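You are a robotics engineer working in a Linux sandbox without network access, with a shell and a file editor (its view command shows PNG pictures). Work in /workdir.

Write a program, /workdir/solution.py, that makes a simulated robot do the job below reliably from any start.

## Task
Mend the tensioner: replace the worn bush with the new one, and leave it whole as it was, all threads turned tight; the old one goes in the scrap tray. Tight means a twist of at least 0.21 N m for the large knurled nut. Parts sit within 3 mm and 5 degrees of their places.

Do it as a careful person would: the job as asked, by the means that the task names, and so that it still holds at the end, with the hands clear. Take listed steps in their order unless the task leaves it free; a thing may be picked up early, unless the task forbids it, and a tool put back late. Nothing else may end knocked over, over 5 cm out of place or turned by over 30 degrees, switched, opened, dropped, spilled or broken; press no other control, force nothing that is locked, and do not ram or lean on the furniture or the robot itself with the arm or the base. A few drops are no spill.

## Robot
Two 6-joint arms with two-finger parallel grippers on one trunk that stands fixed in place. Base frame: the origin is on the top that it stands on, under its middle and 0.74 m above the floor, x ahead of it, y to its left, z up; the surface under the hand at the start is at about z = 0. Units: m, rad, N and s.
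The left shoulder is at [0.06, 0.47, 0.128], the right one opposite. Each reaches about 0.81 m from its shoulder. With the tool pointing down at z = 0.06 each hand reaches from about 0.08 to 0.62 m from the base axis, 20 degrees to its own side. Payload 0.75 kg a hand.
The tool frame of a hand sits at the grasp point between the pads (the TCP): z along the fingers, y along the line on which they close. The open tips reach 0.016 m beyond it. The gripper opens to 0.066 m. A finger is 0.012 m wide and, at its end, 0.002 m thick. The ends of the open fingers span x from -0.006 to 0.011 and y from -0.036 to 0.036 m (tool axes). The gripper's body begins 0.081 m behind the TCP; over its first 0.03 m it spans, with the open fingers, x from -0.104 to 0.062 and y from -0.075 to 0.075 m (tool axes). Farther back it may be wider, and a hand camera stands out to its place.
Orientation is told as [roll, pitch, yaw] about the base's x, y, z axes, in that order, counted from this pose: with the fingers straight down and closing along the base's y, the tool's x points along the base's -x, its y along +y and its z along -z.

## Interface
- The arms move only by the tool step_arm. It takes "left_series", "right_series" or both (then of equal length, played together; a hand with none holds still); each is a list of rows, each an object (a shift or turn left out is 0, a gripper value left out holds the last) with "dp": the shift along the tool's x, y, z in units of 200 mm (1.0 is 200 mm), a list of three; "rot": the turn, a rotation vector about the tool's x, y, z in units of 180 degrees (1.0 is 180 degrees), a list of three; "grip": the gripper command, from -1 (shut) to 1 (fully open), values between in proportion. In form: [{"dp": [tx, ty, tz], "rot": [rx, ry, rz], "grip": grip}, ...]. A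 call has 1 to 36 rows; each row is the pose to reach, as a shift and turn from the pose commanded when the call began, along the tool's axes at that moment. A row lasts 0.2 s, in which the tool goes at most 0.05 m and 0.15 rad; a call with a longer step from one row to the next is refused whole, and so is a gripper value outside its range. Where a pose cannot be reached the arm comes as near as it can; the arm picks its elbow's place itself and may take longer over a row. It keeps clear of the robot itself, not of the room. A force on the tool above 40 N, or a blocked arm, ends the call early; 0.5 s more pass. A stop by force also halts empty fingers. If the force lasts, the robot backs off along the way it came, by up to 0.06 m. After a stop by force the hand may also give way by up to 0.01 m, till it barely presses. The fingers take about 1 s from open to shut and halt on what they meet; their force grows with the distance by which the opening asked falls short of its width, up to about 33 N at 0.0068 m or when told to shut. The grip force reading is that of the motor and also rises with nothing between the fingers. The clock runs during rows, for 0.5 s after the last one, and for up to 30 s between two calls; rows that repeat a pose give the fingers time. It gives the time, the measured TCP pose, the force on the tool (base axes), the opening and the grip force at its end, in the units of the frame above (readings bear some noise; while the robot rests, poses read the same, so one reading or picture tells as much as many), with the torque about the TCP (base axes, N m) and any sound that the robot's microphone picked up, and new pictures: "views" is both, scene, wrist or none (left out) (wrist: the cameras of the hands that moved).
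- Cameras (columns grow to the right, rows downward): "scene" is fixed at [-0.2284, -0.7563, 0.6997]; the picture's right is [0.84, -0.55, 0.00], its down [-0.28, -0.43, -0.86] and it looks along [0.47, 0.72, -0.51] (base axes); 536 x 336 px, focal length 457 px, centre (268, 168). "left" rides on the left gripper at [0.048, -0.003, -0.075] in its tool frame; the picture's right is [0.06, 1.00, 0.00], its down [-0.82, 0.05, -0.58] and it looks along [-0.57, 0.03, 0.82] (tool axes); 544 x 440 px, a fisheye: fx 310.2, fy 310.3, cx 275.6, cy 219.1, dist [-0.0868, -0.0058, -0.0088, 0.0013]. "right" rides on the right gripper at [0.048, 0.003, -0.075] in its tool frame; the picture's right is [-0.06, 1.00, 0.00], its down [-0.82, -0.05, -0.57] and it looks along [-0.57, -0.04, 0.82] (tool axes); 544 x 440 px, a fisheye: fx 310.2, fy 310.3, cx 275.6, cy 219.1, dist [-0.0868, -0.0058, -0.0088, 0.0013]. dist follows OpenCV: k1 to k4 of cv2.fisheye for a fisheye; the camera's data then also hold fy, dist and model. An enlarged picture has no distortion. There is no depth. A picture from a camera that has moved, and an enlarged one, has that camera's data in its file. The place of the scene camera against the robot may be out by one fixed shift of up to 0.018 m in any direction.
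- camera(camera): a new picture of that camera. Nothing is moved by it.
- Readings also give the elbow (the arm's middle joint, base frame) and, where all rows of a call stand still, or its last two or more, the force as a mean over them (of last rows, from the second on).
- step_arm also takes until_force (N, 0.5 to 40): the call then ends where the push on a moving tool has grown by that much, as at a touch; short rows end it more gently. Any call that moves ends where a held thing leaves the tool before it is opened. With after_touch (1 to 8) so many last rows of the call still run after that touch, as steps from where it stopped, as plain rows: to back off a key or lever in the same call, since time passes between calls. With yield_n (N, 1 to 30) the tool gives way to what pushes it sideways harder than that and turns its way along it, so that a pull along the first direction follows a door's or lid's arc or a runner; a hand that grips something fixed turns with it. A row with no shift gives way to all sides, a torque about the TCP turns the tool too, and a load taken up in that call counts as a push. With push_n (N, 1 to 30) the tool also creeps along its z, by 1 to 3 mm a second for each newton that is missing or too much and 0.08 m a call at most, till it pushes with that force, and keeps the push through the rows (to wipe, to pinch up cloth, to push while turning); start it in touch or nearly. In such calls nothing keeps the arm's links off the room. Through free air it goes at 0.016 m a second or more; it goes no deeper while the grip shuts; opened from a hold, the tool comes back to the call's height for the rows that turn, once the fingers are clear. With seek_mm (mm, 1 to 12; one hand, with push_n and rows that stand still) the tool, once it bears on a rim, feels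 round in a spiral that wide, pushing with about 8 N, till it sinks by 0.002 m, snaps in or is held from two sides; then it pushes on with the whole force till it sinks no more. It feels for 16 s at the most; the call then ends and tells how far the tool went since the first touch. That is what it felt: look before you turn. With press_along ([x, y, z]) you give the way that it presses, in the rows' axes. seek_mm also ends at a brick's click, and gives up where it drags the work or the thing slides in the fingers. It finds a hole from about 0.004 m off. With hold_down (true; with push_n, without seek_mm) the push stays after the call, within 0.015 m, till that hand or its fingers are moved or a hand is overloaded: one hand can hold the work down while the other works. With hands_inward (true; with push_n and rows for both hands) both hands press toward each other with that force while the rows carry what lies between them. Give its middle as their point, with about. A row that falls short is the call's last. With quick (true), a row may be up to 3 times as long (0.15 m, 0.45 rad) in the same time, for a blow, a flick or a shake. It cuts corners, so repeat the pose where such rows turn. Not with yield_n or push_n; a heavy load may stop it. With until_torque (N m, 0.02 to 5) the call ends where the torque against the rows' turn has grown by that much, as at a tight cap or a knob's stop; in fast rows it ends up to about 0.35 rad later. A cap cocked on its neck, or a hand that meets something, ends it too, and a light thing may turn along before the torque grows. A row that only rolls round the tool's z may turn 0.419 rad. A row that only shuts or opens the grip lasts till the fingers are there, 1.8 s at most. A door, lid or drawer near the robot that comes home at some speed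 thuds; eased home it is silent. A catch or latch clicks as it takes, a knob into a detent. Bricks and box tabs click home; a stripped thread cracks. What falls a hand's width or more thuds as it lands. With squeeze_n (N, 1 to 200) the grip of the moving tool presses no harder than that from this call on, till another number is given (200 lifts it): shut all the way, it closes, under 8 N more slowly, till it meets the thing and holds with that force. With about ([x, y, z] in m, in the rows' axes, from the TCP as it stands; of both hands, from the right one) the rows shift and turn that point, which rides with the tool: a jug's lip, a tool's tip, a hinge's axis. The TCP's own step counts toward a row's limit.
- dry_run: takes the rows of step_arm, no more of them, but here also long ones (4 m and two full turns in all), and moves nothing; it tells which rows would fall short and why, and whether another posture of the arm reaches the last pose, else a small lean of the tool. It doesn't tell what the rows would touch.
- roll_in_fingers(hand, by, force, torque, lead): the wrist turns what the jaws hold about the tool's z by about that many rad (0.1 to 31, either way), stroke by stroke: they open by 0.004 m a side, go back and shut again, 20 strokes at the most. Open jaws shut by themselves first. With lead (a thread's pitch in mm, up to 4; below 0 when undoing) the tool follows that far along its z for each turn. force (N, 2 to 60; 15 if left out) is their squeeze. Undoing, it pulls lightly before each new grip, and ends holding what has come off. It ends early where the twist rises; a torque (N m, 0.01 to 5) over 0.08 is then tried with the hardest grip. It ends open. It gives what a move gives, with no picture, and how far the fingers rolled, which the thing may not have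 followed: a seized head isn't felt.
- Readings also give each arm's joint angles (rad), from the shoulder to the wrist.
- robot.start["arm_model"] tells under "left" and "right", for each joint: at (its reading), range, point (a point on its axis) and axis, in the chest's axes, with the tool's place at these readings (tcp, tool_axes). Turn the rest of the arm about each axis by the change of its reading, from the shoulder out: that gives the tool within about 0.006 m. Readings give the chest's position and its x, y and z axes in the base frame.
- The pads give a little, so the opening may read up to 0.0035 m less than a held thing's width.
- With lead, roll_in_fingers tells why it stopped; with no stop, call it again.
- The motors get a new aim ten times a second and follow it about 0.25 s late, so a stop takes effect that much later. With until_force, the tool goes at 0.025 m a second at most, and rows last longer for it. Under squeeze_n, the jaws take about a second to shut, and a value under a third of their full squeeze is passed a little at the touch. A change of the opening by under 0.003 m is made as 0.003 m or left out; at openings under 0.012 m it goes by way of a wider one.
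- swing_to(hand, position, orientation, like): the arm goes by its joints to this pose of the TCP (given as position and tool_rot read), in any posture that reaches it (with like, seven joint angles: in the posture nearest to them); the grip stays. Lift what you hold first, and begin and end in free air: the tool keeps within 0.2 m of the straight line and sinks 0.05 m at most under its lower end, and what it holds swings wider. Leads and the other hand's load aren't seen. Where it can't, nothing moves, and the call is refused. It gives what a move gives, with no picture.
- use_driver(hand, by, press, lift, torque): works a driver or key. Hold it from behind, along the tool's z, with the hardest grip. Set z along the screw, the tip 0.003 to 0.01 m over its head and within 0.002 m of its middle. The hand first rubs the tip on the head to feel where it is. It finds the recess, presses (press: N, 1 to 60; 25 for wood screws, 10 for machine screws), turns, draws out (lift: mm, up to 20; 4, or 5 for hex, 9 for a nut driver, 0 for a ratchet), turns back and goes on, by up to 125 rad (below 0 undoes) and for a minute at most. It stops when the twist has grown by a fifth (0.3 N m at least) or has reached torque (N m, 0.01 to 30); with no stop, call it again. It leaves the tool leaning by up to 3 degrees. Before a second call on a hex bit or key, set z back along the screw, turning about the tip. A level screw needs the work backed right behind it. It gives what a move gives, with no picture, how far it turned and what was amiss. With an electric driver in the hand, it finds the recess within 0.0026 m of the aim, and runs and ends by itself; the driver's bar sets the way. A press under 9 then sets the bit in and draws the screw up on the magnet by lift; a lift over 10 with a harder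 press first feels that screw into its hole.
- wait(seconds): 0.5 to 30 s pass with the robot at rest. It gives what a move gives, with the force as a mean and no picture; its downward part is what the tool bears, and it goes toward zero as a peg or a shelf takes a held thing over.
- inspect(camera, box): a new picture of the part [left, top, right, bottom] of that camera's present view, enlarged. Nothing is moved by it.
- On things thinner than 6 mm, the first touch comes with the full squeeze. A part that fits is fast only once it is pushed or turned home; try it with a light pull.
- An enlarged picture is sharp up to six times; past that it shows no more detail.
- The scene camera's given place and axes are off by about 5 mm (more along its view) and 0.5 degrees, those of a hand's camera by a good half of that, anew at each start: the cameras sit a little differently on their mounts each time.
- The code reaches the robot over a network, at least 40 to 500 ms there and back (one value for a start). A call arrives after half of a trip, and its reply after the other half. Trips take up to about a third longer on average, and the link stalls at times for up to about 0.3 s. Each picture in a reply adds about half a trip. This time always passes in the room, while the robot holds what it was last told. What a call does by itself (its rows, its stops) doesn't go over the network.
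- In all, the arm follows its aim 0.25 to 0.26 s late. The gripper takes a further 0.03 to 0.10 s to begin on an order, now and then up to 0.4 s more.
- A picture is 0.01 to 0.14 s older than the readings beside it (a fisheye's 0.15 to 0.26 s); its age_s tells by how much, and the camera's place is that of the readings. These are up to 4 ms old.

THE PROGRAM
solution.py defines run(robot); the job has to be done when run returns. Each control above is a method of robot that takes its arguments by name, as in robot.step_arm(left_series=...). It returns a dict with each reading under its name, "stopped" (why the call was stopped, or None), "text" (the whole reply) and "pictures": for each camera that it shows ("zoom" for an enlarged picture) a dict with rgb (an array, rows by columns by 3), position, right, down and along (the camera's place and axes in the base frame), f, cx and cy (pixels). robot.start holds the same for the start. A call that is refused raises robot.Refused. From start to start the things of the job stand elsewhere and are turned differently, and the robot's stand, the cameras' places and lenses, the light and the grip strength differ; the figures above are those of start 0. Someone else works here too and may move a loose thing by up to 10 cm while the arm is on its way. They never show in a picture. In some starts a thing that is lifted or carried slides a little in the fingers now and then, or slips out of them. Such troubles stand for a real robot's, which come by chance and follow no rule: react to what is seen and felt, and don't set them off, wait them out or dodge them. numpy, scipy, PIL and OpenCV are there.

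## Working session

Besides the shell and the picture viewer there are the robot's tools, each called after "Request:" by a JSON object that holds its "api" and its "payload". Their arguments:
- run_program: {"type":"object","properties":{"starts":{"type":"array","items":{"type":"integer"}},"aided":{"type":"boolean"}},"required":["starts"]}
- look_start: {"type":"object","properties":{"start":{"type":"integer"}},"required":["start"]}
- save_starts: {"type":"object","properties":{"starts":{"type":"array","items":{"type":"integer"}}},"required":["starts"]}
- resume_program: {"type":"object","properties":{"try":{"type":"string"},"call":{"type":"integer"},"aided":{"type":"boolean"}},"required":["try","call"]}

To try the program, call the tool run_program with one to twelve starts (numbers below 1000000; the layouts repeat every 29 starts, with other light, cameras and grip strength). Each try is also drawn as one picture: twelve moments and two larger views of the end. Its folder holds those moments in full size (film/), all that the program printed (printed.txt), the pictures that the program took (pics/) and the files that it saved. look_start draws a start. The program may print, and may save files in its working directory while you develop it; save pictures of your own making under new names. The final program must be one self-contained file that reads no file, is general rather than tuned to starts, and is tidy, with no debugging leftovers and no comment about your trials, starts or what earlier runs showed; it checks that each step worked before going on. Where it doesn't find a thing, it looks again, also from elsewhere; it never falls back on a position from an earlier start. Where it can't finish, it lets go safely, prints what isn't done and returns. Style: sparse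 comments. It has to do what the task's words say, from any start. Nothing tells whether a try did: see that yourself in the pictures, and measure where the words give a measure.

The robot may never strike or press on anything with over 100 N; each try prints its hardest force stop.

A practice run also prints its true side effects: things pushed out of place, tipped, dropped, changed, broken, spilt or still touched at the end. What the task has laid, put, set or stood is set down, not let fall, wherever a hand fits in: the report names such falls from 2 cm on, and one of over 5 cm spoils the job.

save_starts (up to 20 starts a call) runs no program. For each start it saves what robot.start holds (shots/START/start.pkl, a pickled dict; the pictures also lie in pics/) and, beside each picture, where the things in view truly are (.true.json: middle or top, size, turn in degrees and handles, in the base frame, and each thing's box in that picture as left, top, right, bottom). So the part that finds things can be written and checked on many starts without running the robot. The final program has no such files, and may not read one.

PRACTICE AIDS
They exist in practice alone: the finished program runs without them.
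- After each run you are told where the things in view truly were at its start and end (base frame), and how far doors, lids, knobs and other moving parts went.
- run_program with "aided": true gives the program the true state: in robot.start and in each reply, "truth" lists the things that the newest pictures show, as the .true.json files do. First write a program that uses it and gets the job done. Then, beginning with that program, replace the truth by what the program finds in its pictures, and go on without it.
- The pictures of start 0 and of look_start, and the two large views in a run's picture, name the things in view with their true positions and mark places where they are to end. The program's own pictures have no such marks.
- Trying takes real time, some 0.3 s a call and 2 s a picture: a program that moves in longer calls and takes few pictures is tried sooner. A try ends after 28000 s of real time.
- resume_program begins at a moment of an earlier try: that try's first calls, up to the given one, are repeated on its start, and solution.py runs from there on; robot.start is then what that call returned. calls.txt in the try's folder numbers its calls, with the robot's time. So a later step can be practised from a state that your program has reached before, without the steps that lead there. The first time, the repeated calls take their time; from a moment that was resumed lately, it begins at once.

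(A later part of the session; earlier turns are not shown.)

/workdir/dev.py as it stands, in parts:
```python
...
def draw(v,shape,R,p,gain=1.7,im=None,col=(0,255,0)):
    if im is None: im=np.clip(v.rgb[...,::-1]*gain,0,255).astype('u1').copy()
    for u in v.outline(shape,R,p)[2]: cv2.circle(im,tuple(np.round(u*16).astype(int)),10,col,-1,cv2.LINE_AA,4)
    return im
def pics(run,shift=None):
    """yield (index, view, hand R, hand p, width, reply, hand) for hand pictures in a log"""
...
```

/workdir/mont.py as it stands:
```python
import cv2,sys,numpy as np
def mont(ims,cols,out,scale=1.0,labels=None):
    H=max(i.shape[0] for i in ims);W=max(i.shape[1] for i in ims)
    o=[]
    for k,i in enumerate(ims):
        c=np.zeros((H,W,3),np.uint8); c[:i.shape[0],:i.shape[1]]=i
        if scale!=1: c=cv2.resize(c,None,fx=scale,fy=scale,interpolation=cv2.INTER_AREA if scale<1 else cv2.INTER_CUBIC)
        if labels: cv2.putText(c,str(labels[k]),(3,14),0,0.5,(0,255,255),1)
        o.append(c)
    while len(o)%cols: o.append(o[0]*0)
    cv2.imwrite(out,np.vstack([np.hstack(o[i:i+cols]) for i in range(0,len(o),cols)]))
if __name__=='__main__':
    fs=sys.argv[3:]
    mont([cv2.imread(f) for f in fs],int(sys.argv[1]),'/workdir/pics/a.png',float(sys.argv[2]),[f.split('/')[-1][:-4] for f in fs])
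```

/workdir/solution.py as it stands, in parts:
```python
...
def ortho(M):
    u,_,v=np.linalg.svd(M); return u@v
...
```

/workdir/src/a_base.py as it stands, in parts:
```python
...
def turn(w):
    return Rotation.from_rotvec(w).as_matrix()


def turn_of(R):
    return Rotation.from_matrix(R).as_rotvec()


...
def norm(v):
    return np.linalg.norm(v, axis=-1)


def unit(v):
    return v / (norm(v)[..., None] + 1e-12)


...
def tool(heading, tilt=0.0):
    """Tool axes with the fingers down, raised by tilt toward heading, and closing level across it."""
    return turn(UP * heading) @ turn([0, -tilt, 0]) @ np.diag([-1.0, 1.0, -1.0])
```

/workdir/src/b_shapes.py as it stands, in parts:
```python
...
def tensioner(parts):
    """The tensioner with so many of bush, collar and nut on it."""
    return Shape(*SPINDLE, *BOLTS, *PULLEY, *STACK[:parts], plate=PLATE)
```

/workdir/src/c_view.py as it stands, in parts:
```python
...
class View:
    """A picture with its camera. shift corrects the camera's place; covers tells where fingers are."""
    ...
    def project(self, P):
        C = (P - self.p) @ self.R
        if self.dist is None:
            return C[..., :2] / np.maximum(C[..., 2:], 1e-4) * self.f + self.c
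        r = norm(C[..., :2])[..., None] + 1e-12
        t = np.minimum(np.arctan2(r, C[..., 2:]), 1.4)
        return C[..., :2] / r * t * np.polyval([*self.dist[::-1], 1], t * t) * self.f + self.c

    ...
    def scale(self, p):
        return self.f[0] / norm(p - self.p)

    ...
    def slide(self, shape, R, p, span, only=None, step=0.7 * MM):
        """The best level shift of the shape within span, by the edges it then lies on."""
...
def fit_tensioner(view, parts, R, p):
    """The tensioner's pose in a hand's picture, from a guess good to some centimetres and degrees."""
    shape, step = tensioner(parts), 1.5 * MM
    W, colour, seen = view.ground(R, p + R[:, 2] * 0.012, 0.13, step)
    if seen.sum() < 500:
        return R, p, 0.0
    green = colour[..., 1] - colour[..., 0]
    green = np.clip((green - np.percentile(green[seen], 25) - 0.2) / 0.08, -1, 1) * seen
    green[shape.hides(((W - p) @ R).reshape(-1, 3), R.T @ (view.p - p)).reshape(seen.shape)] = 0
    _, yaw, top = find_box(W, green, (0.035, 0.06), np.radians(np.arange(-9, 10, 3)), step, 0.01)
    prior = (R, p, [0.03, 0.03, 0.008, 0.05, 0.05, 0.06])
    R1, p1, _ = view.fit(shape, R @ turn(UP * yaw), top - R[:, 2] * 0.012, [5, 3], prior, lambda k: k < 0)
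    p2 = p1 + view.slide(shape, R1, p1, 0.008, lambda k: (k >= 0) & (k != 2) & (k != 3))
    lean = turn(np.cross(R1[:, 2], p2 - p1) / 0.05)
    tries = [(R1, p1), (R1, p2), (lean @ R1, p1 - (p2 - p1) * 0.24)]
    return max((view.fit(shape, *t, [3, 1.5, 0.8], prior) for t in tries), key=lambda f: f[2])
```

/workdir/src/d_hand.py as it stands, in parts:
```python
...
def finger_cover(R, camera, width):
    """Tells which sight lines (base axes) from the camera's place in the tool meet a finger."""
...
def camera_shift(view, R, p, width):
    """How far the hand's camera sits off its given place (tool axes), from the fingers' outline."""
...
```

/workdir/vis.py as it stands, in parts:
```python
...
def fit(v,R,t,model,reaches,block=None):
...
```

View /workdir/pics/a.png

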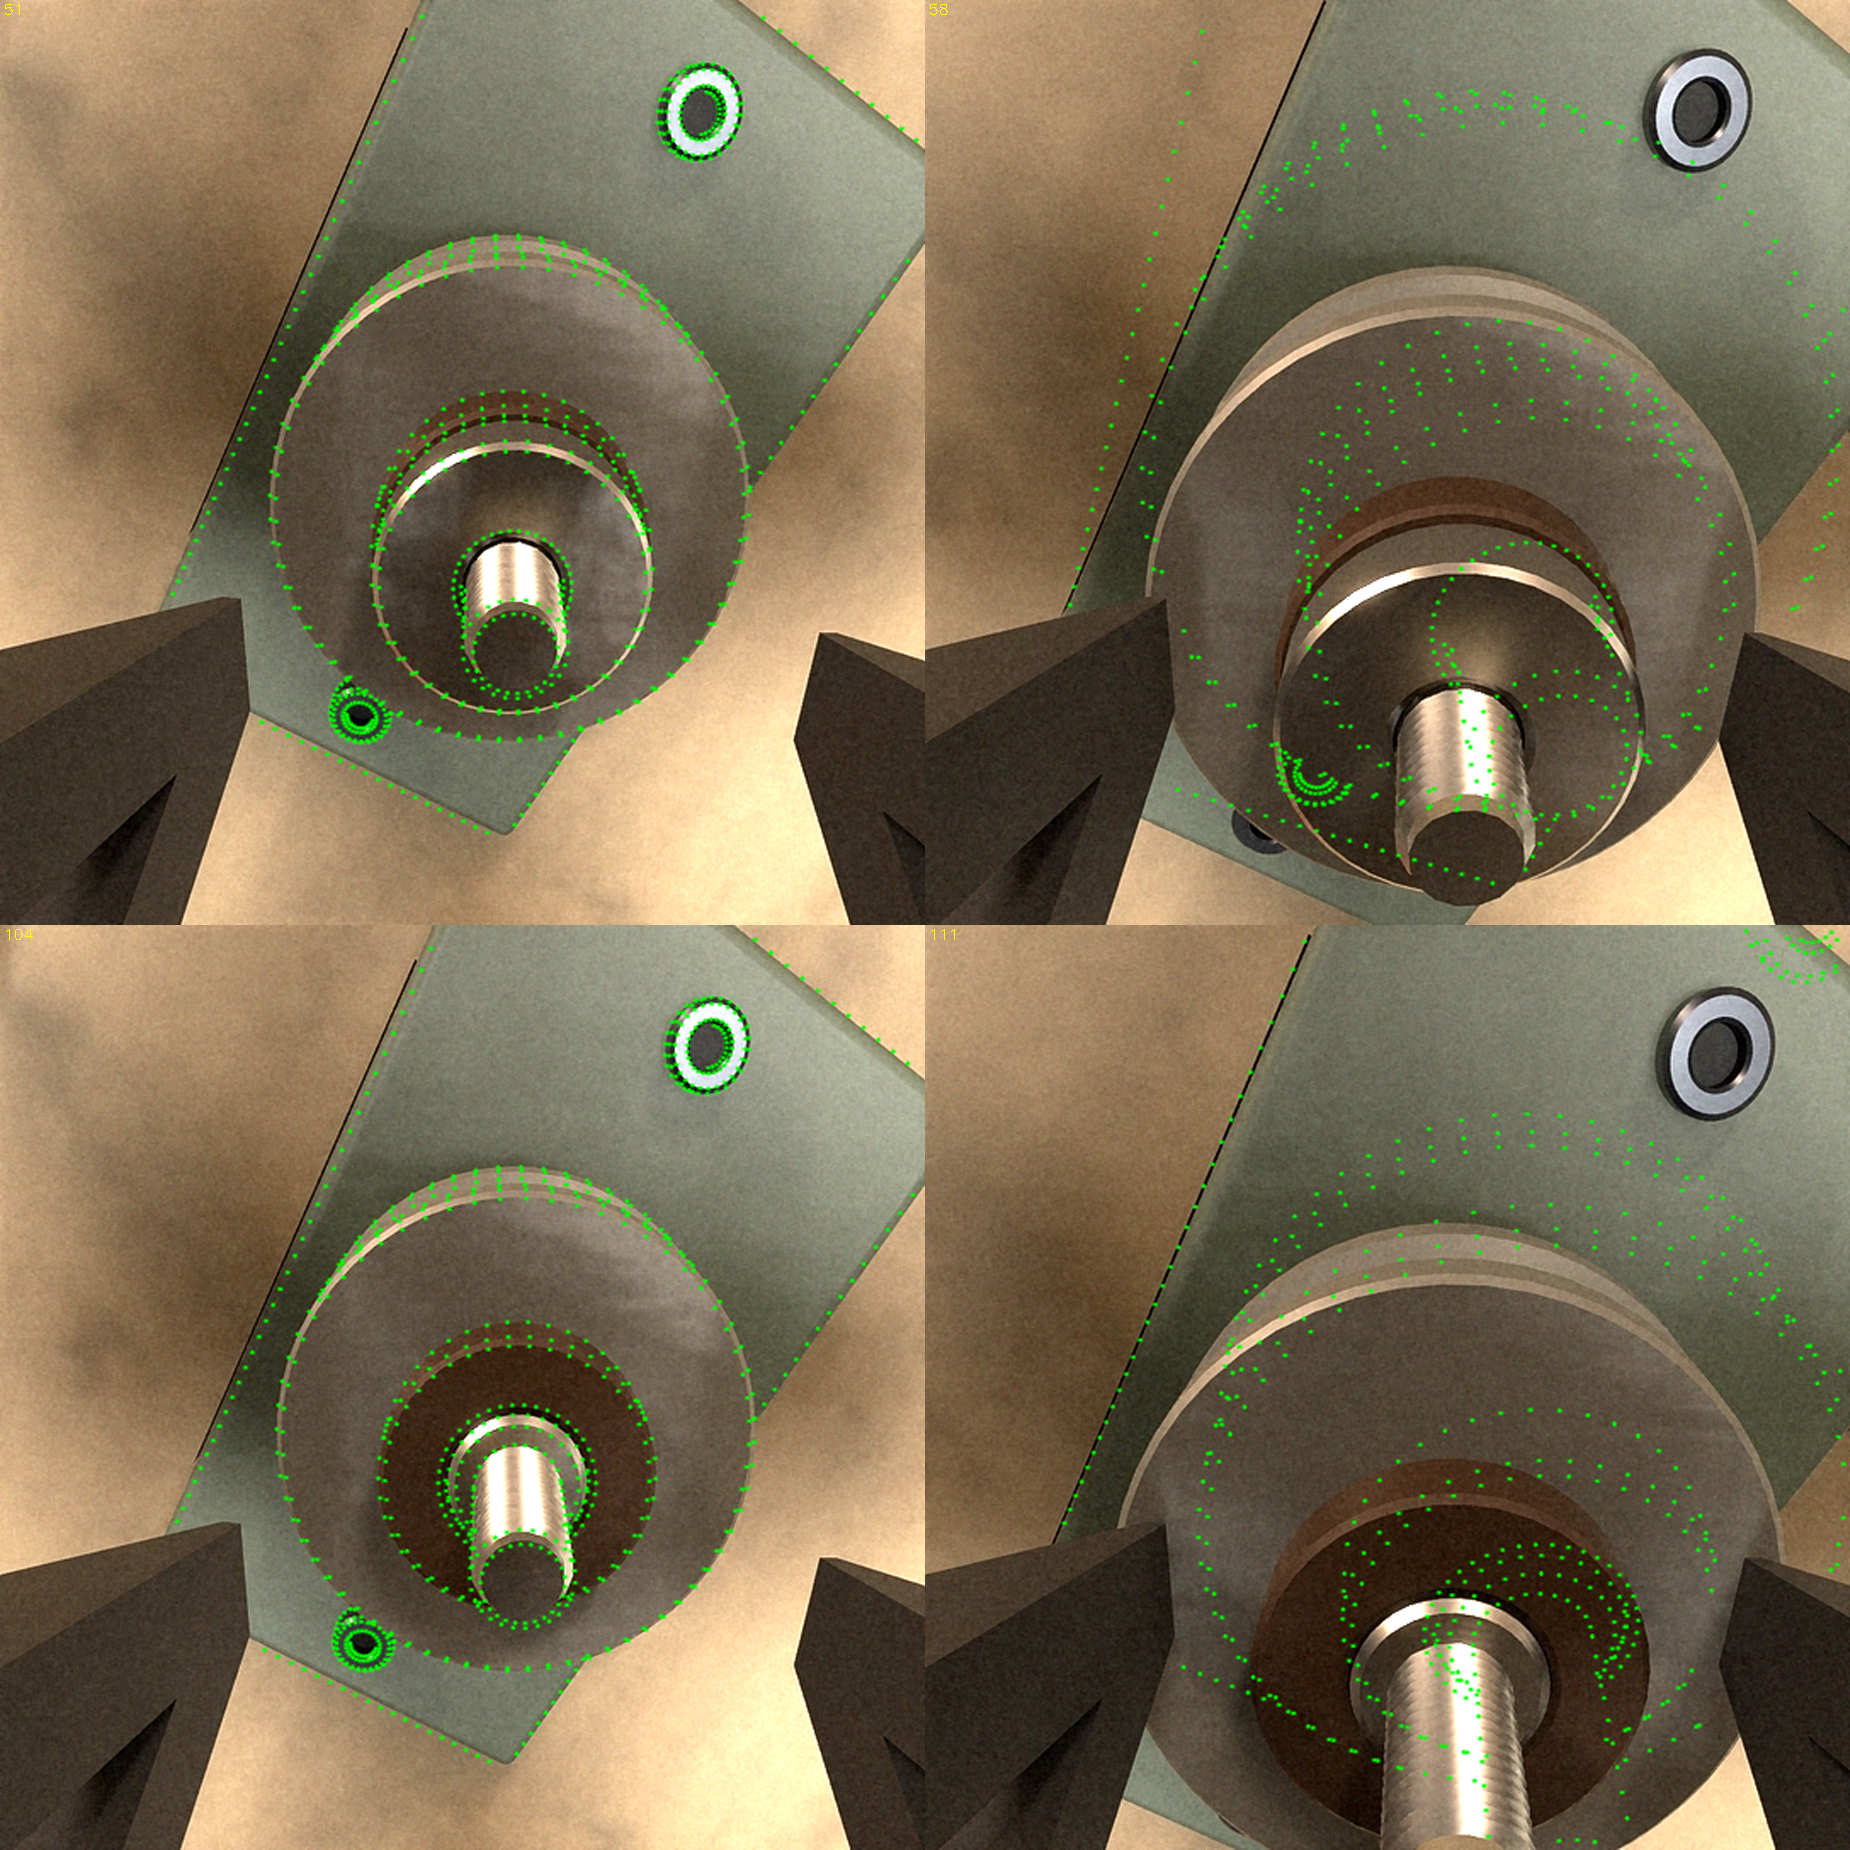

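```bash
cd /workdir; python3 - <<'E'
s=open('src/c_view.py').read()
s=s.replace("""    tries = [(R1, p1), (R1, p2), (lean @ R1, p1 - (p2 - p1) * 0.24)]""","""    tries = [(R1, p1), (R1, p2), (lean @ R1, p1 - (p2 - p1) * 0.24), (R, p + view.slide(shape, R, p, 0.012))]""")
open('src/c_view.py','w').write(s)
E
cat > src/e_arm.py <<'E'
# ---------------------------------------------------------------- arms

JOINTS = [0, 1, 3, 4, 5, 6]
SLACK = np.array([3, 12, 6, 2, 2, 2]) * 1e-3
STIFFNESS = np.array([80, 270, 230, 60, 90, 30])


class Arm:
    """One arm. Joint friction leaves each joint SLACK short of its aim; the moves make up for that."""

    def __init__(self, robot, side):
        self.robot, self.side = robot, side
        start = robot.start
        model, chest = start['arm_model'][side], np.array(start['chest position'])
        self.q0 = np.array(model['at'])[JOINTS]
        self.range = np.array(model['range'])[JOINTS]
        self.points = np.array(model['point'])[JOINTS] + chest
        self.axes = unit(np.array(model['axis'])[JOINTS])
        self.p0, self.R0 = np.array(model['tcp']) + chest, ortho(np.array(model['tool_axes']).T)
        self.shoulder = self.points[1]
        self.read(start)
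        self.aim, self.trust = self.q.copy(), 0.0
        self.shift = camera_shift(View(start['pictures'][side]), self.R, self.p, self.width)
        self.camera = self.R.T @ (start['pictures'][side]['position'] - self.p) + self.shift
        self.lens = View(start['pictures'][side])
        self.mount = self.R.T @ self.lens.R

    def fk(self, q):
        R, t, axes, points = EYE, np.zeros(3), [], []
        for a, p, d in zip(self.axes, self.points, q - self.q0):
            axes.append(R @ a)
            points.append(R @ p + t)
            r = turn(a * d)
            R, t = R @ r, t + R @ (p - r @ p)
        p = R @ self.p0 + t
        return p, R @ self.R0, np.vstack([np.cross(axes, p - np.array(points)).T, np.array(axes).T])

    def ik(self, p, R, q):
        w = np.array([1, 1, 1, 0.2, 0.2, 0.2])
        for _ in range(40):
            p1, R1, J = self.fk(q)
            J = J * w[:, None]
            d = np.linalg.solve(J.T @ J + 1e-5 * np.eye(6), J.T @ (np.r_[p - p1, turn_of(R @ R1.T)] * w))
            q = q + d * 0.3 / max(0.3, abs(d).max())
            if abs(d).max() < 1e-5:
                break
        return q

    def read(self, reply):
        r = {k[len(self.side) + 1:]: v for k, v in reply.items() if k.startswith(self.side + '_')}
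        q = np.array(r['joint angles'])[JOINTS]
        p, R, J = self.fk(q)
        R_read = Rotation.from_euler('xyz', r['tool_rot']).as_matrix() @ tool(0)
        w = 1 / np.array([0.3, 0.3, 0.3, 1, 1, 1])
        e = np.r_[r['position'] - p, turn_of(R_read @ R.T)] * w
        self.q = q + np.linalg.lstsq(np.vstack([J * w[:, None], np.eye(6) / 0.6]), np.r_[e, np.zeros(6)], rcond=None)[0]
        self.p, self.R, self.J = self.fk(self.q)
        self.width, self.force, self.torque = r['gripper_width'], np.array(r['wrist_force']), np.array(r['torque'])

    def send(self, aims, grip=None, **options):
        """Play these joint aims as rows; tells why the arm was stopped, if it was."""
        for i in range(0, len(aims), 36):
            p0, R0, _ = self.fk(self.aim)
            rows = []
            for q in aims[i:i + 36]:
                p, R, _ = self.fk(q)
                rows.append({'dp': (R0.T @ (p - p0) / 0.2).tolist(), 'rot': (turn_of(R0.T @ R) / np.pi).tolist()})
                if grip is not None:
                    rows[-1]['grip'] = grip
            reply = self.robot.step_arm(**{self.side + '_series': rows}, **options)
            self.read(reply)
            self.aim = q
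            if reply['stopped']:
                self.aim, self.trust = self.q.copy(), 0.0
                return reply['stopped']

    def follow(self, path, free=True, push=None, **options):
        """Go through these joint readings. free: nothing is touched, so what is missed at the end is learnt."""
        aims, q, lead = [], self.q, np.clip(self.aim - self.q, -SLACK, SLACK)
        load, way = self.aim - self.q - lead, np.zeros(6)
        for i, q1 in enumerate(path, 1):
            moves = abs(q1 - q) > 2e-4 / len(path)
            way = np.where(moves, np.sign(q1 - q), way)
            lead, q = np.where(moves, way * SLACK, lead), q1
            aims.append(q + lead + load * (1 - i / len(path)))
            if push is not None:
                aims[-1] = aims[-1] + self.fk(q)[2][:3].T @ push / STIFFNESS * i / len(path)
        stopped = self.send(aims + aims[-1:], **options)
        if free and not stopped:
            self.aim = self.aim - (q - self.q) * (1 - self.trust) * (way != 0)
            self.trust = 0.5
        return stopped

    def move(self, p, R=None, step=0.03, **options):
        R = self.R if R is None else R
        w = turn_of(R @ self.R.T)
        n = int(max(1, np.ceil(norm(p - self.p) / step), np.ceil(norm(w) / 0.1)))
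        path = [self.q]
        for t in np.arange(1, n + 1) / n:
            path.append(self.ik(self.p + (p - self.p) * t, turn(w * t) @ self.R, path[-1]))
        return self.follow(path[1:], **options)

    def bend(self, q):
        """Go to these joint readings by the joints."""
        ends = [self.fk(self.q + (q - self.q) * t) for t in np.linspace(0, 1, 9)]
        n = 8 * max(max(norm(a[0] - b[0]) / 0.03, norm(turn_of(a[1] @ b[1].T)) / 0.1) for a, b in zip(ends, ends[1:]))
        return self.follow(np.linspace(self.q, q, int(max(n, abs(q - self.q).max() / 0.15)) + 2)[1:])

    def goto(self, p, R=None, within=0.8 * MM, tries=4, **options):
        R = self.R if R is None else R
        for _ in range(tries):
            if self.move(p, R, **options):
                return False
            if norm((self.p - p) * [1, 1, 0.6]) < within and norm(turn_of(R @ self.R.T)) < 15 * within:
                break
        return norm(self.p - p) < within + 4 * MM

    def grip(self, width, squeeze=200):
        self.send([self.aim], grip=float(np.clip(width / 0.033 - 1, -1, 1)), squeeze_n=squeeze)

    def look(self, at=None, radius=0.0):
        """A picture from this hand, enlarged round the place at if one is given."""
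        covers = finger_cover(self.R, self.camera, self.width)
        if at is None:
            picture = self.robot.camera(camera=self.side)['pictures'][self.side]
        else:
            self.lens.R, self.lens.p = self.R @ self.mount, self.p + self.R @ self.camera
            half = np.clip(radius * self.lens.scale(at), 46, 200)
            u, v = np.clip(self.lens.project(at), half, self.lens.size - half)
            box = [int(x) for x in (u - half, v - half, u + half, v + half)]
            picture = self.robot.inspect(camera=self.side, box=box)['pictures']['zoom']
        return View(picture, self.R @ self.shift, covers)


E
cat > devrun.py <<'E'
import pickle
np.set_printoptions(precision=2,suppress=True,linewidth=200)
def dbg(*a): print(*a,file=open('dbg.txt','a'))
class Rec:
    def __init__(s,robot,base=None):
        s.r=robot; s.start=dict(base or {},**robot.start); s.Refused=robot.Refused
        if base: s.start['pictures']=base['pictures']
        s.log=[('start',{},s.start)]; s.last=dict(s.start); s.n=0
    def __getattr__(s,n):
        def f(**k):
            r=getattr(s.r,n)(**k); s.log.append((n,k,r)); s.last.update(r); s.n+=1
            if r.get('stopped'): dbg('STOP',s.n,r['stopped'])
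            return r
        return f
    def save(s,name='log.pkl'): pickle.dump(s.log,open(name,'wb'))
def tr(rb,*names): return [(t['name'][-6:],t['centre'],t['yaw'],t['tilt']) for t in rb.last.get('truth',[]) if 'centre' in t and any(n in t['name'] for n in names)]
def st(A):
    r=A.robot.last
    return '%s #%d t%.0f p%s q%s w%.1f gf%s F%s T%s %s'%(A.side[0],A.robot.n,r['time_s'],np.round(A.p*1e3,1),A.q,A.width*1e3,r[A.side+'_grasp_force'],A.force,A.torque,r['text'].split('1.0]]')[-1].replace('\n',';')[:200])
def resumed(robot,s,base=None):
    base=base or pickle.load(open('/workdir/shots/%d/start.pkl'%s,'rb')); rb=Rec(robot,base); now=rb.start; rb.start=base
    arms=[Arm(rb,h) for h in('left','right')]
    for A in arms: A.read(now); A.aim=A.q.copy()
    return rb,*arms
E
cat > exp1.py <<'E'
def run(robot):
  rb,L,Rt=resumed(robot,14)
  try:
    c=np.array([0.26,0.09,0]); site={'left':(EYE,c),'right':(EYE,c)}
    def see(A,parts,z=0.04,rad=0.075):
        v=A.look(site[A.side][1]+UP*z,rad); R,p,sc=fit_tensioner(v,parts,*site[A.side]); site[A.side]=(R,p)
        dbg('see',A.side,rb.n,np.degrees(turn_of(R)),(p+R[:,2]*0.05-c-UP*0.05)*1e3,round(sc,2))
    def at(A,x,Rw,**k):
        R,p=site[A.side]; ok=A.goto(p+R@x,R@Rw,**k); dbg('at',ok,(A.p-p-R@x)*1e3,np.degrees(turn_of(A.R@(R@Rw).T)),st(A))
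    see(L,1)
    CORNER=np.array([0.0085,0,0.016])
    TL=tool(-np.pi/2,np.radians(52)); xl=UP*0.039-TL@CORNER
    TR=tool(np.pi/2,np.radians(37)); xr=UP*0.0515-TR@CORNER
    L.goto(c+[-0.02,0.08,0.15],tool(-1.2),tries=1); L.grip(0.066)
    q=L.ik(c+xl+[0,0.06,0.07],TL,np.array([1.1,0,1.5,0,-0.5,0])); dbg(q)
    L.bend(q); dbg(st(L))
    at(L,xl+[0,0.05,0.04],TL,tries=2); see(L,1)
    at(L,xl+[0,0.03,0.012],TL); see(L,1)
    at(L,xl+[0,0.03,0.004],TL); at(L,xl,TL,step=0.01,tries=2); see(L,1); L.grip(0); dbg(st(L)); L.look()
    Rt.goto(np.array([0.25,-0.15,0.2]),tool(1.2),tries=1); Rt.grip(0.046)
    at(Rt,xr+[0,-0.06,0.07],TR,tries=2); see(Rt,1)
    at(Rt,xr+[0,-0.025,0.025],TR); see(Rt,1)
    at(Rt,xr+[0,-0.02,0.006],TR); at(Rt,xr,TR,step=0.01,tries=2); see(Rt,1); Rt.grip(0); dbg(st(Rt))
    rb.inspect(camera='scene',box=[150,160,300,260])
    R,p=site['right']; p0=Rt.p.copy(); R0=Rt.R.copy()
    for i in range(1,17):
        Rt.move(p0+R[:,2]*0.004*i,R0,free=False); L.read(rb.last); dbg(st(Rt)); dbg('     ',L.p*1e3,L.force)
        if i%2==0: rb.inspect(camera='scene',box=[190,190,270,250]); dbg(tr(rb,'worn','pulley'))
    Rt.look(); L.look()
  finally: rb.save()
E
cat > mk.sh <<'E'
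#!/bin/bash
cat src/*.py devrun.py ${1:-exp1.py} > solution.py
E
./mk.sh
```

```text
(no output)
```

Request:
{"api": "resume_program", "payload": {"try": "runs/010_start14", "call": 124, "aided": true}}

```text
start 14: the program ran to its end; ended at 203 s after 56 calls; force stops 3, the hardest at 40 N; side effects: none; picture: runs/012_start14/film.png
truly, at the start (base frame, m): jockey pulley middle [0.26, 0.09, 0.037], turned -90.0 degrees; new bush middle [0.161, 0.098, 0.017], turned 56.0 degrees; steel end collar middle [0.26, 0.09, 0.065], turned -90.0 degrees; large knurled nut middle [0.26, 0.09, 0.077], turned -90.0 degrees; worn bush middle [0.26, 0.09, 0.043], turned -90.0 degrees; scrap tray top [0.233, -0.179, 0.004], turned -55.0 degrees; scrap tray middle [0.233, -0.179, 0.015], turned -55.0 degrees; leaflet middle [0.518, 0.124, 0.133], turned -78.0 degrees; axle grease tin middle [0.65, 0.56, 0.035], turned -5.0 degrees
truly, at the end (base frame, m): jockey pulley middle [0.26, 0.09, 0.037], turned -90.0 degrees; new bush middle [0.161, 0.098, 0.017], turned 56.0 degrees; steel end collar middle [0.203, 0.232, 0.005], turned -90.0 degrees; large knurled nut middle [0.278, 0.216, 0.007], turned 119.0 degrees; worn bush middle [0.26, 0.09, 0.043], turned -90.0 degrees; scrap tray top [0.233, -0.179, 0.004], turned -55.0 degrees; leaflet middle [0.518, 0.124, 0.133], turned -78.0 degrees; scrap tray middle [0.233, -0.179, 0.015], turned -55.0 degrees
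```

```bash
cd /workdir; d=$(ls -d runs/* | tail -1); cut -c1-250 $d/dbg.txt; python3 mont.py 5 0.7 $d/pics/*zoom.png
```

```text
see left 1 [-1.16 -1.3  -1.59] [-0.39 -6.29 -1.19] 0.64
[ 0.66 -0.14  2.37 -1.86 -0.71  1.28]
l #4 t155 p[259.2 156.6 127.3] q[ 0.66 -0.14  2.38 -1.85 -0.71  1.27] w65.6 gf0.0 F[ 4.8 -4.9 -2.6] T[ 0.   -0.03  0.18] 
at True [-0.88 -0.25  1.04] [-0.17 -0.21 -0.36] l #6 t157 p[259.3 141.7  94.2] q[ 0.7  -0.02  2.39 -1.66 -0.68  1.01] w65.6 gf0.0 F[ 5.6 -4.6 -4.2] T[ 0.01  0.   -0.13] 
see left 7 [ 0.62 -1.87 -9.47] [ -4.41 -56.49   4.94] 0.23
at True [-0.49  0.1   0.12] [ 0.11  0.11 -0.09] l #10 t160 p[260.6  70.3  73.1] q[ 0.83  0.2   2.15 -1.73 -0.65  1.08] w65.6 gf0.1 F[ 1.4 -1.8 -5.5] T[-0.02  0.04 -0.02] 
see left 11 [  6.78  -7.89 -10.01] [ -15.29 -118.9     1.92] 0.31
at True [ 0.39 -0.23 -0.36] [-0.05  0.07  0.23] l #13 t163 p[249.9   6.4  65.8] q[ 1.02  0.3   1.95 -1.99 -0.45  1.4 ] w65.6 gf0.1 F[-2.4  5.7  2.2] T[-0.02  0.18 -0.07] 
at True [ 0.14 -0.69 -0.76] [ 0.08  0.1  -0.05] l #15 t166 p[245.3 -23.   57.6] q[ 1.07  0.38  1.86 -2.03 -0.43  1.48] w65.6 gf0.1 F[ 4.3 -7.9 -3. ] T[0.   0.06 0.02] 
see left 16 [ 5.38 -8.11 -6.97] [ -19.27 -167.82   -3.13] 0.26
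l #17 t167 p[245.2 -22.3  57.8] q[ 1.07  0.38  1.86 -2.04 -0.43  1.48] w0.0 gf23.0 F[ 2.5 -4.8 -3.7] T[-0.07 -0.14  0.18] 
STOP 21 stopped in row 9 (right hand): the force on the tool passed its limit at 40 N (the readings are from after the stop) (hand on the other arm); the commanded pose is now the measured one
at False [ 33.53 -24.26  -1.11] [-1.85 -2.77 -0.28] r #21 t174 p[293.5   2.9 138.3] q[ 1.01  0.28  1.63  0.42  0.72 -0.82] w46.0 gf0.0 F[0.8 2.3 1. ] T[-0.11 -0.01  0.13] ;stops so far: 1, the hardest at 40 N;stopped in row 9 (right hand): the force 
see right 22 [-0.49  1.98 -0.26] [ 0.1  -2.65 -1.54] 0.35
STOP 23 stopped in row 4 (right hand): the force on the tool passed its limit at 40 N (the readings are from after the stop) (hand on the other arm); the commanded pose is now the measured one
at False [ 46.13 -28.95  20.28] [-0.06 -1.09 -4.79] r #23 t176 p[307.6  30.9 113.3] q[ 1.01  0.4   1.54  0.46  0.68 -0.75] w46.0 gf0.0 F[2.1 3.  0.5] T[-0.06  0.06  0.03] ;stops so far: 2, the hardest at 40 N;stopped in row 4 (right hand): the force 
see right 24 [-1.05  2.03 -0.27] [-0.03 -1.57 -1.38] 0.47
STOP 25 stopped in row 4 (right hand): the force on the tool passed its limit at 40 N (the readings are from after the stop) (hand on the other arm); the commanded pose is now the measured one
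at False [ 54.03 -25.62  30.41] [ 1.9  -1.96 -5.64] r #25 t178 p[314.8  40.4 104.8] q[ 1.01  0.43  1.52  0.48  0.63 -0.77] w46.0 gf0.3 F[ 1.   2.8 -1. ] T[ 0.18 -0.13 -0.09] ;stops so far: 3, the hardest at 40 N;stopped in row 4 (right hand): the for
at False [ 62.86 -34.74  31.25] [ 1.71 -2.04 -6.34] r #27 t180 p[323.5  51.2  99.3] q[ 1.01  0.48  1.46  0.46  0.64 -0.73] w48.0 gf7.1 F[ -3.6 -31.8  17.3] T[0.52 0.02 0.01] ;stops so far: 3, the hardest at 40 N
see right 28 [-0.81  1.4  -1.  ] [ 0.3  -1.83 -0.33] 0.51
r #29 t186 p[321.2  52.7  98.9] q[ 1.02  0.48  1.46  0.45  0.65 -0.76] w38.8 gf33.3 F[ -2.4 -27.7  18.6] T[ 0.27 -0.5  -0.08] ;stops so far: 3, the hardest at 40 N
r #31 t187 p[314.7  51.6 100.3] q[ 1.03  0.47  1.47  0.45  0.65 -0.75] w24.4 gf33.1 F[ 5.4  2.  -1.9] T[ 1.86 -0.18 -0.05] ;stops so far: 3, the hardest at 40 N
      [314.69  37.19  29.19] [ 0.6  7.6 -0.9]
r #32 t188 p[315.1  51.2 101.2] q[ 1.02  0.47  1.46  0.44  0.66 -0.76] w24.0 gf33.1 F[ -7.4 -13.4  -2.5] T[ 2.59 -0.69 -0.28] ;stops so far: 3, the hardest at 40 N
      [314.98  36.48  30.01] [ 1.5  7.6 -1.2]
[('pulley', [0.26, 0.09, 0.037], -90.0, 0), ('n bush', [0.26, 0.09, 0.043], -90.0, 0)]
r #34 t189 p[315.8  50.5 104. ] q[ 1.02  0.47  1.46  0.43  0.67 -0.75] w24.0 gf33.4 F[-0.9 -7.2 -9.1] T[ 2.97 -0.62 -0.14] ;stops so far: 3, the hardest at 40 N
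      [315.93  35.29  32.64] [2.  6.7 0.1]
r #35 t190 p[316.4  50.2 106.2] q[ 1.02  0.47  1.45  0.42  0.68 -0.74] w24.0 gf32.9 F[ 0.5 -4.8 -8.1] T[ 1.83 -0.72 -0.28] ;stops so far: 3, the hardest at 40 N
      [316.6   34.89  35.42] [0.6 6.3 1.8]
[('pulley', [0.26, 0.09, 0.037], -90.0, 0), ('n bush', [0.26, 0.09, 0.043], -90.0, 0)]
r #37 t191 p[316.6  50.1 107.2] q[ 1.02  0.47  1.44  0.42  0.69 -0.74] w24.0 gf32.9 F[ -1.6  -6.1 -11.6] T[ 2.63 -0.73 -0.22] ;stops so far: 3, the hardest at 40 N
      [316.9   34.29  36.55] [1.5 6.5 3.3]
r #38 t192 p[317.   49.6 108.9] q[ 1.02  0.47  1.44  0.41  0.7  -0.74] w24.0 gf33.3 F[ -0.5  -5.2 -11.7] T[ 2.84 -0.74 -0.14] ;stops so far: 3, the hardest at 40 N
      [317.12  33.8   38.05] [0.5 7.4 4.3]
[('pulley', [0.26, 0.09, 0.037], -90.0, 0), ('n bush', [0.26, 0.09, 0.043], -90.0, 0)]
r #40 t193 p[317.5  49.4 110.4] q[ 1.02  0.47  1.43  0.41  0.71 -0.73] w24.0 gf32.9 F[  0.4  -5.8 -13.4] T[ 2.93 -0.78 -0.13] ;stops so far: 3, the hardest at 40 N
      [317.46  33.32  39.75] [0.3 7.4 4.7]
r #41 t194 p[317.4  48.9 112.2] q[ 1.02  0.47  1.43  0.4   0.72 -0.73] w24.0 gf33.4 F[  0.5  -2.7 -14.2] T[ 2.93 -0.82 -0.13] ;stops so far: 3, the hardest at 40 N
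      [317.82  32.67  41.5 ] [0.2 7.  6. ]
[('pulley', [0.26, 0.09, 0.037], -90.0, 0), ('n bush', [0.26, 0.09, 0.043], -90.0, 0)]
r #43 t195 p[317.8  48.7 114.1] q[ 1.02  0.47  1.42  0.4   0.73 -0.73] w24.0 gf33.0 F[  2.   -4.5 -16.8] T[ 2.98 -0.81 -0.13] ;stops so far: 3, the hardest at 40 N
      [318.13  32.23  43.77] [0.4 7.6 8.1]
r #44 t196 p[318.4  48.2 117. ] q[ 1.02  0.46  1.41  0.39  0.75 -0.72] w24.0 gf32.6 F[  0.6  -4.6 -17.2] T[ 3.02 -0.83 -0.04] ;stops so far: 3, the hardest at 40 N
      [318.7   31.26  46.36] [-0.2  8.5  9.6]
[('pulley', [0.26, 0.09, 0.037], -90.0, 0), ('n bush', [0.26, 0.09, 0.043], -90.0, 0)]
r #46 t197 p[318.4  47.8 118.9] q[ 1.02  0.46  1.4   0.38  0.76 -0.72] w24.0 gf32.9 F[  0.3  -5.5 -17.2] T[ 3.13 -0.81 -0.01] ;stops so far: 3, the hardest at 40 N
      [319.22  30.63  48.56] [-0.8  9.3 11. ]
r #47 t198 p[318.6  47.6 120.8] q[ 1.02  0.46  1.39  0.38  0.77 -0.72] w24.0 gf33.0 F[  0.4  -3.9 -18.8] T[ 2.82 -1.12 -0.02] ;stops so far: 3, the hardest at 40 N
      [319.23  30.24  50.38] [-0.8  9.3 12.1]
[('pulley', [0.26, 0.09, 0.037], -90.0, 0), ('n bush', [0.26, 0.09, 0.043], -90.0, 0)]
r #49 t200 p[318.9  46.8 122.6] q[ 1.02  0.46  1.39  0.38  0.79 -0.72] w24.0 gf32.7 F[ -1.3  -6.6 -20.7] T[ 2.6  -1.01 -0.2 ] ;stops so far: 3, the hardest at 40 N
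      [318.9   29.16  52.12] [-1.4  8.3 15.2]
r #50 t201 p[319.3  46.5 123.9] q[ 1.02  0.46  1.38  0.37  0.79 -0.71] w24.0 gf33.2 F[  0.3  -6.3 -21.7] T[ 3.53 -0.65  0.24] ;stops so far: 3, the hardest at 40 N
      [320.14  28.67  53.97] [ 0.4  8.8 14.7]
[('pulley', [0.26, 0.09, 0.037], -90.0, 0), ('n bush', [0.26, 0.09, 0.043], -90.0, 0)]
r #52 t202 p[319.5  45.9 126.3] q[ 1.02  0.46  1.37  0.36  0.8  -0.71] w24.0 gf33.7 F[  1.2  -5.8 -24.3] T[ 3.17 -0.95 -0.01] ;stops so far: 3, the hardest at 40 N
      [320.36  28.01  56.14] [-0.4  7.9 16.6]
r #53 t203 p[319.6  45.5 127.6] q[ 1.02  0.46  1.37  0.36  0.81 -0.7 ] w24.0 gf33.3 F[  1.6  -4.7 -23.4] T[ 2.79 -1.19 -0.05] ;stops so far: 3, the hardest at 40 N
      [320.3   27.05  57.68] [-1.6  9.2 17.3]
[('pulley', [0.26, 0.09, 0.037], -90.0, 0), ('n bush', [0.26, 0.09, 0.043], -90.0, 0)]
```

View /workdir/pics/a.png

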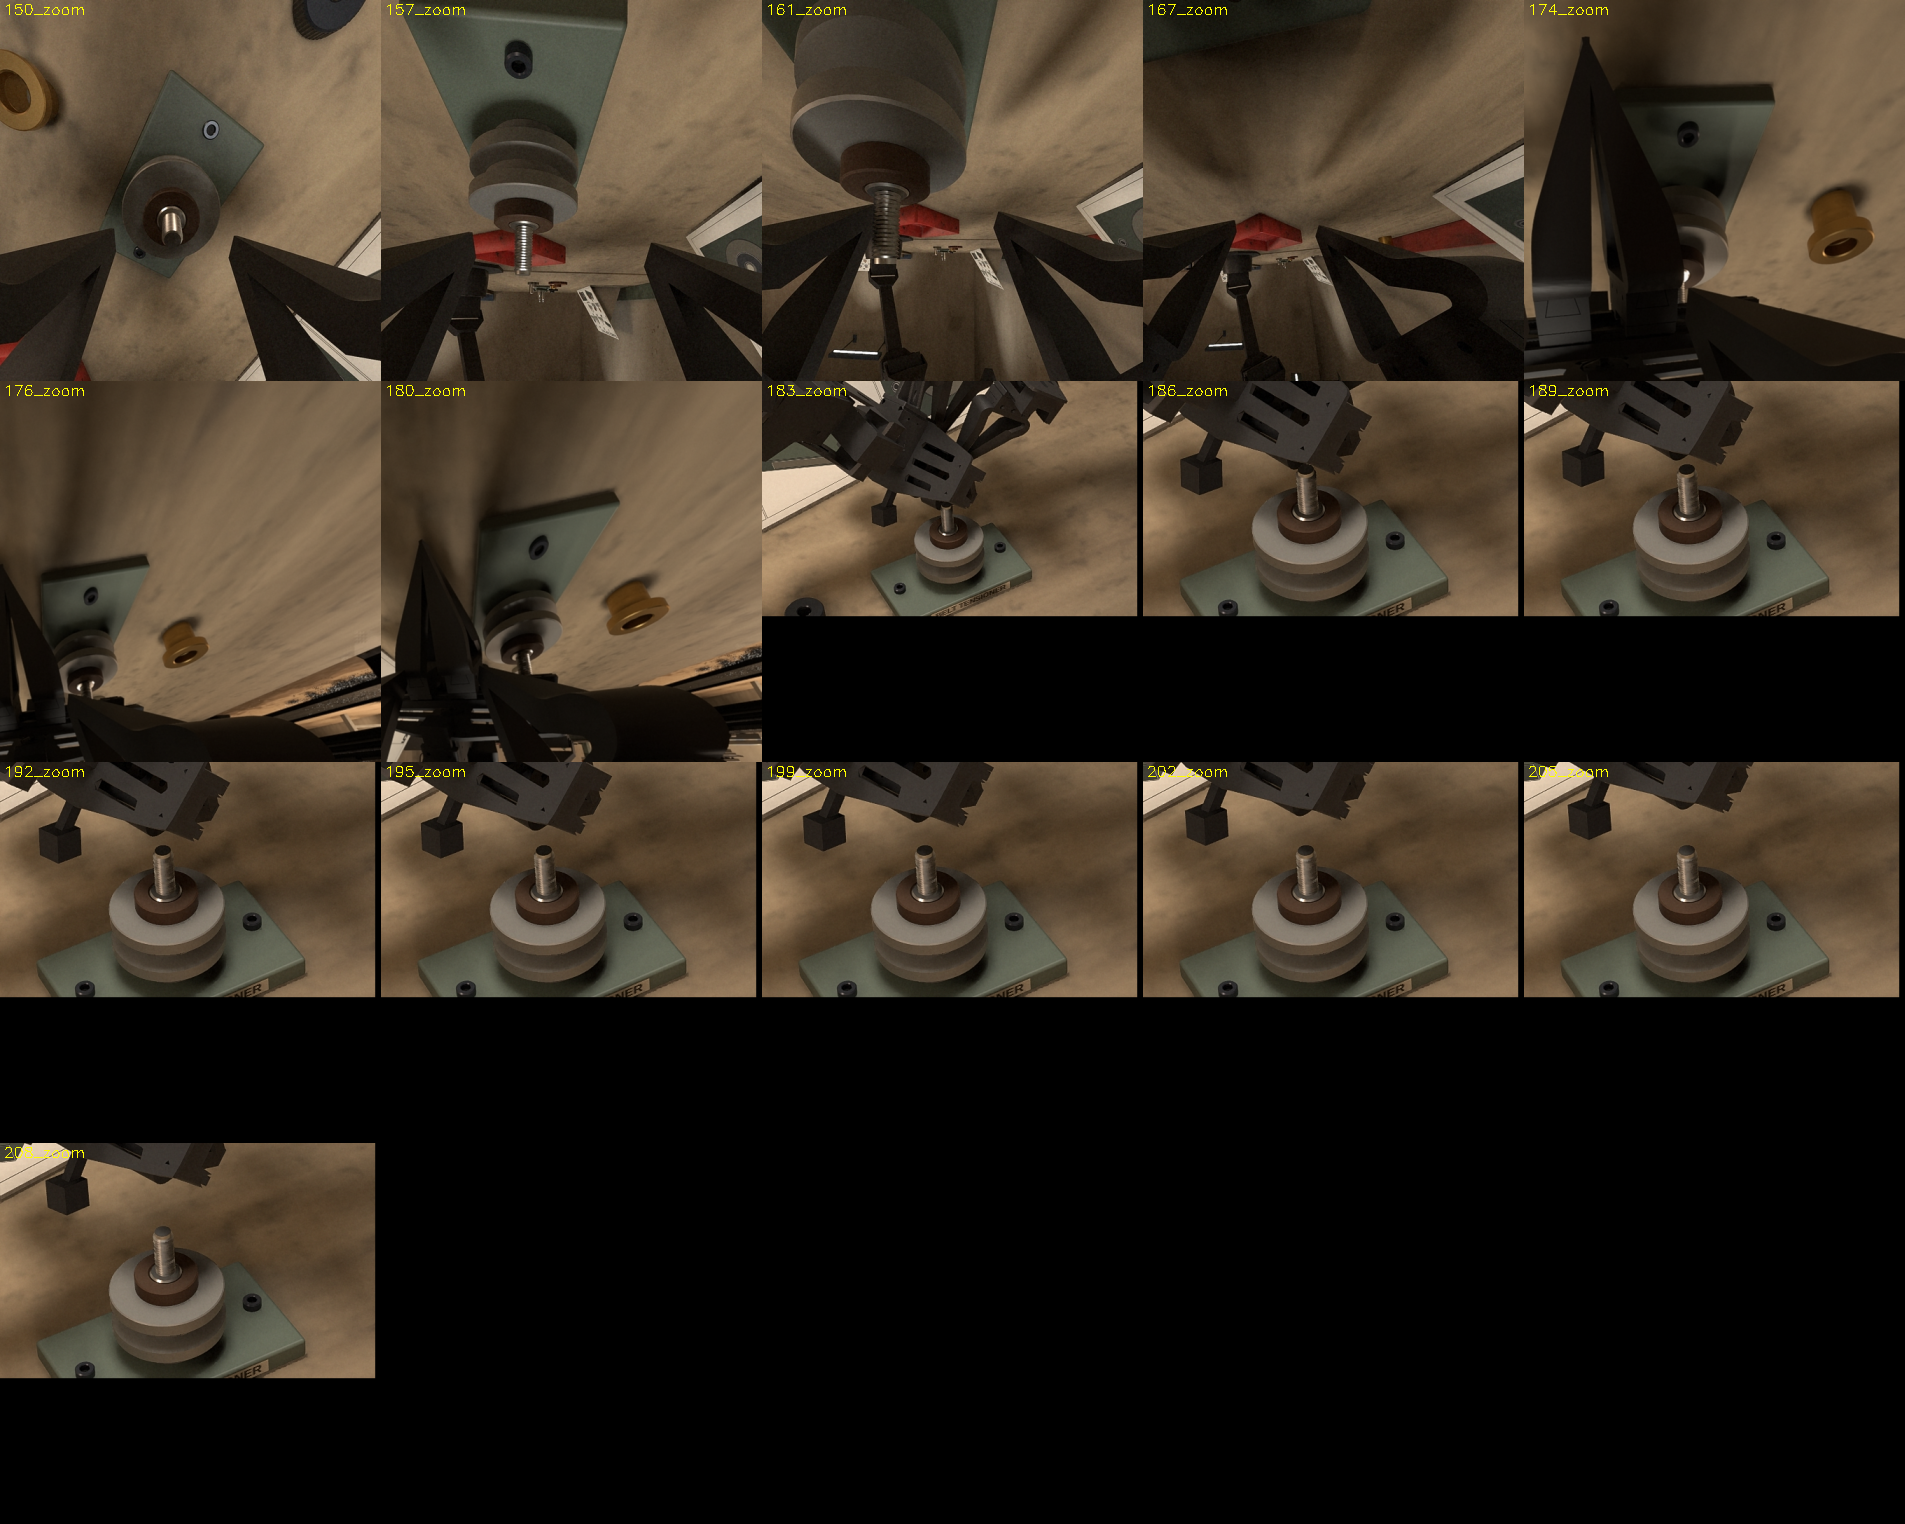

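```bash
cd /workdir; cat > t2.py <<'E'
from dev import *
ims=[];lab=[]; c=np.array([0.26,0.09,0]); S={i:v for i,v,R,p,w,r,h in pics('012_start14') if v.dist is None}
print(list(S))
R0,p0,sc=fit_tensioner(S[1],1,EYE,c)
for i in (7,11):
    v=S[i]; sh=tensioner(1); im=draw(v,sh,R0,p0,col=(0,0,255)); print(v.f,v.c)
    prior=(R0,p0,[0.03, 0.03, 0.008, 0.05, 0.05, 0.06])
    R1,p1,sc=v.fit(sh,R0,p0,[8,5,3,1.5,0.8],prior); print(np.degrees(turn_of(R1)),(p1+R1[:,2]*0.05-c-UP*.05)*1e3,sc)
    ims.append(draw(v,sh,R1,p1,im=im))
mont(ims,2,'pics/a.png',1.7)
E
python3 t2.py
```

```text
[1, 7, 11, 16, 22, 24, 28]
[356.5 356.5] [246.1 423.7]
[-0.16 -2.74 -1.93] [-1.89 -8.5  -2.85] 0.1410432227361028
[246.2 246.2] [240.9 355.1]
[ 1.95 -3.33 -1.95] [ -1.43 -10.46  -5.21] 0.14816764389469458
```

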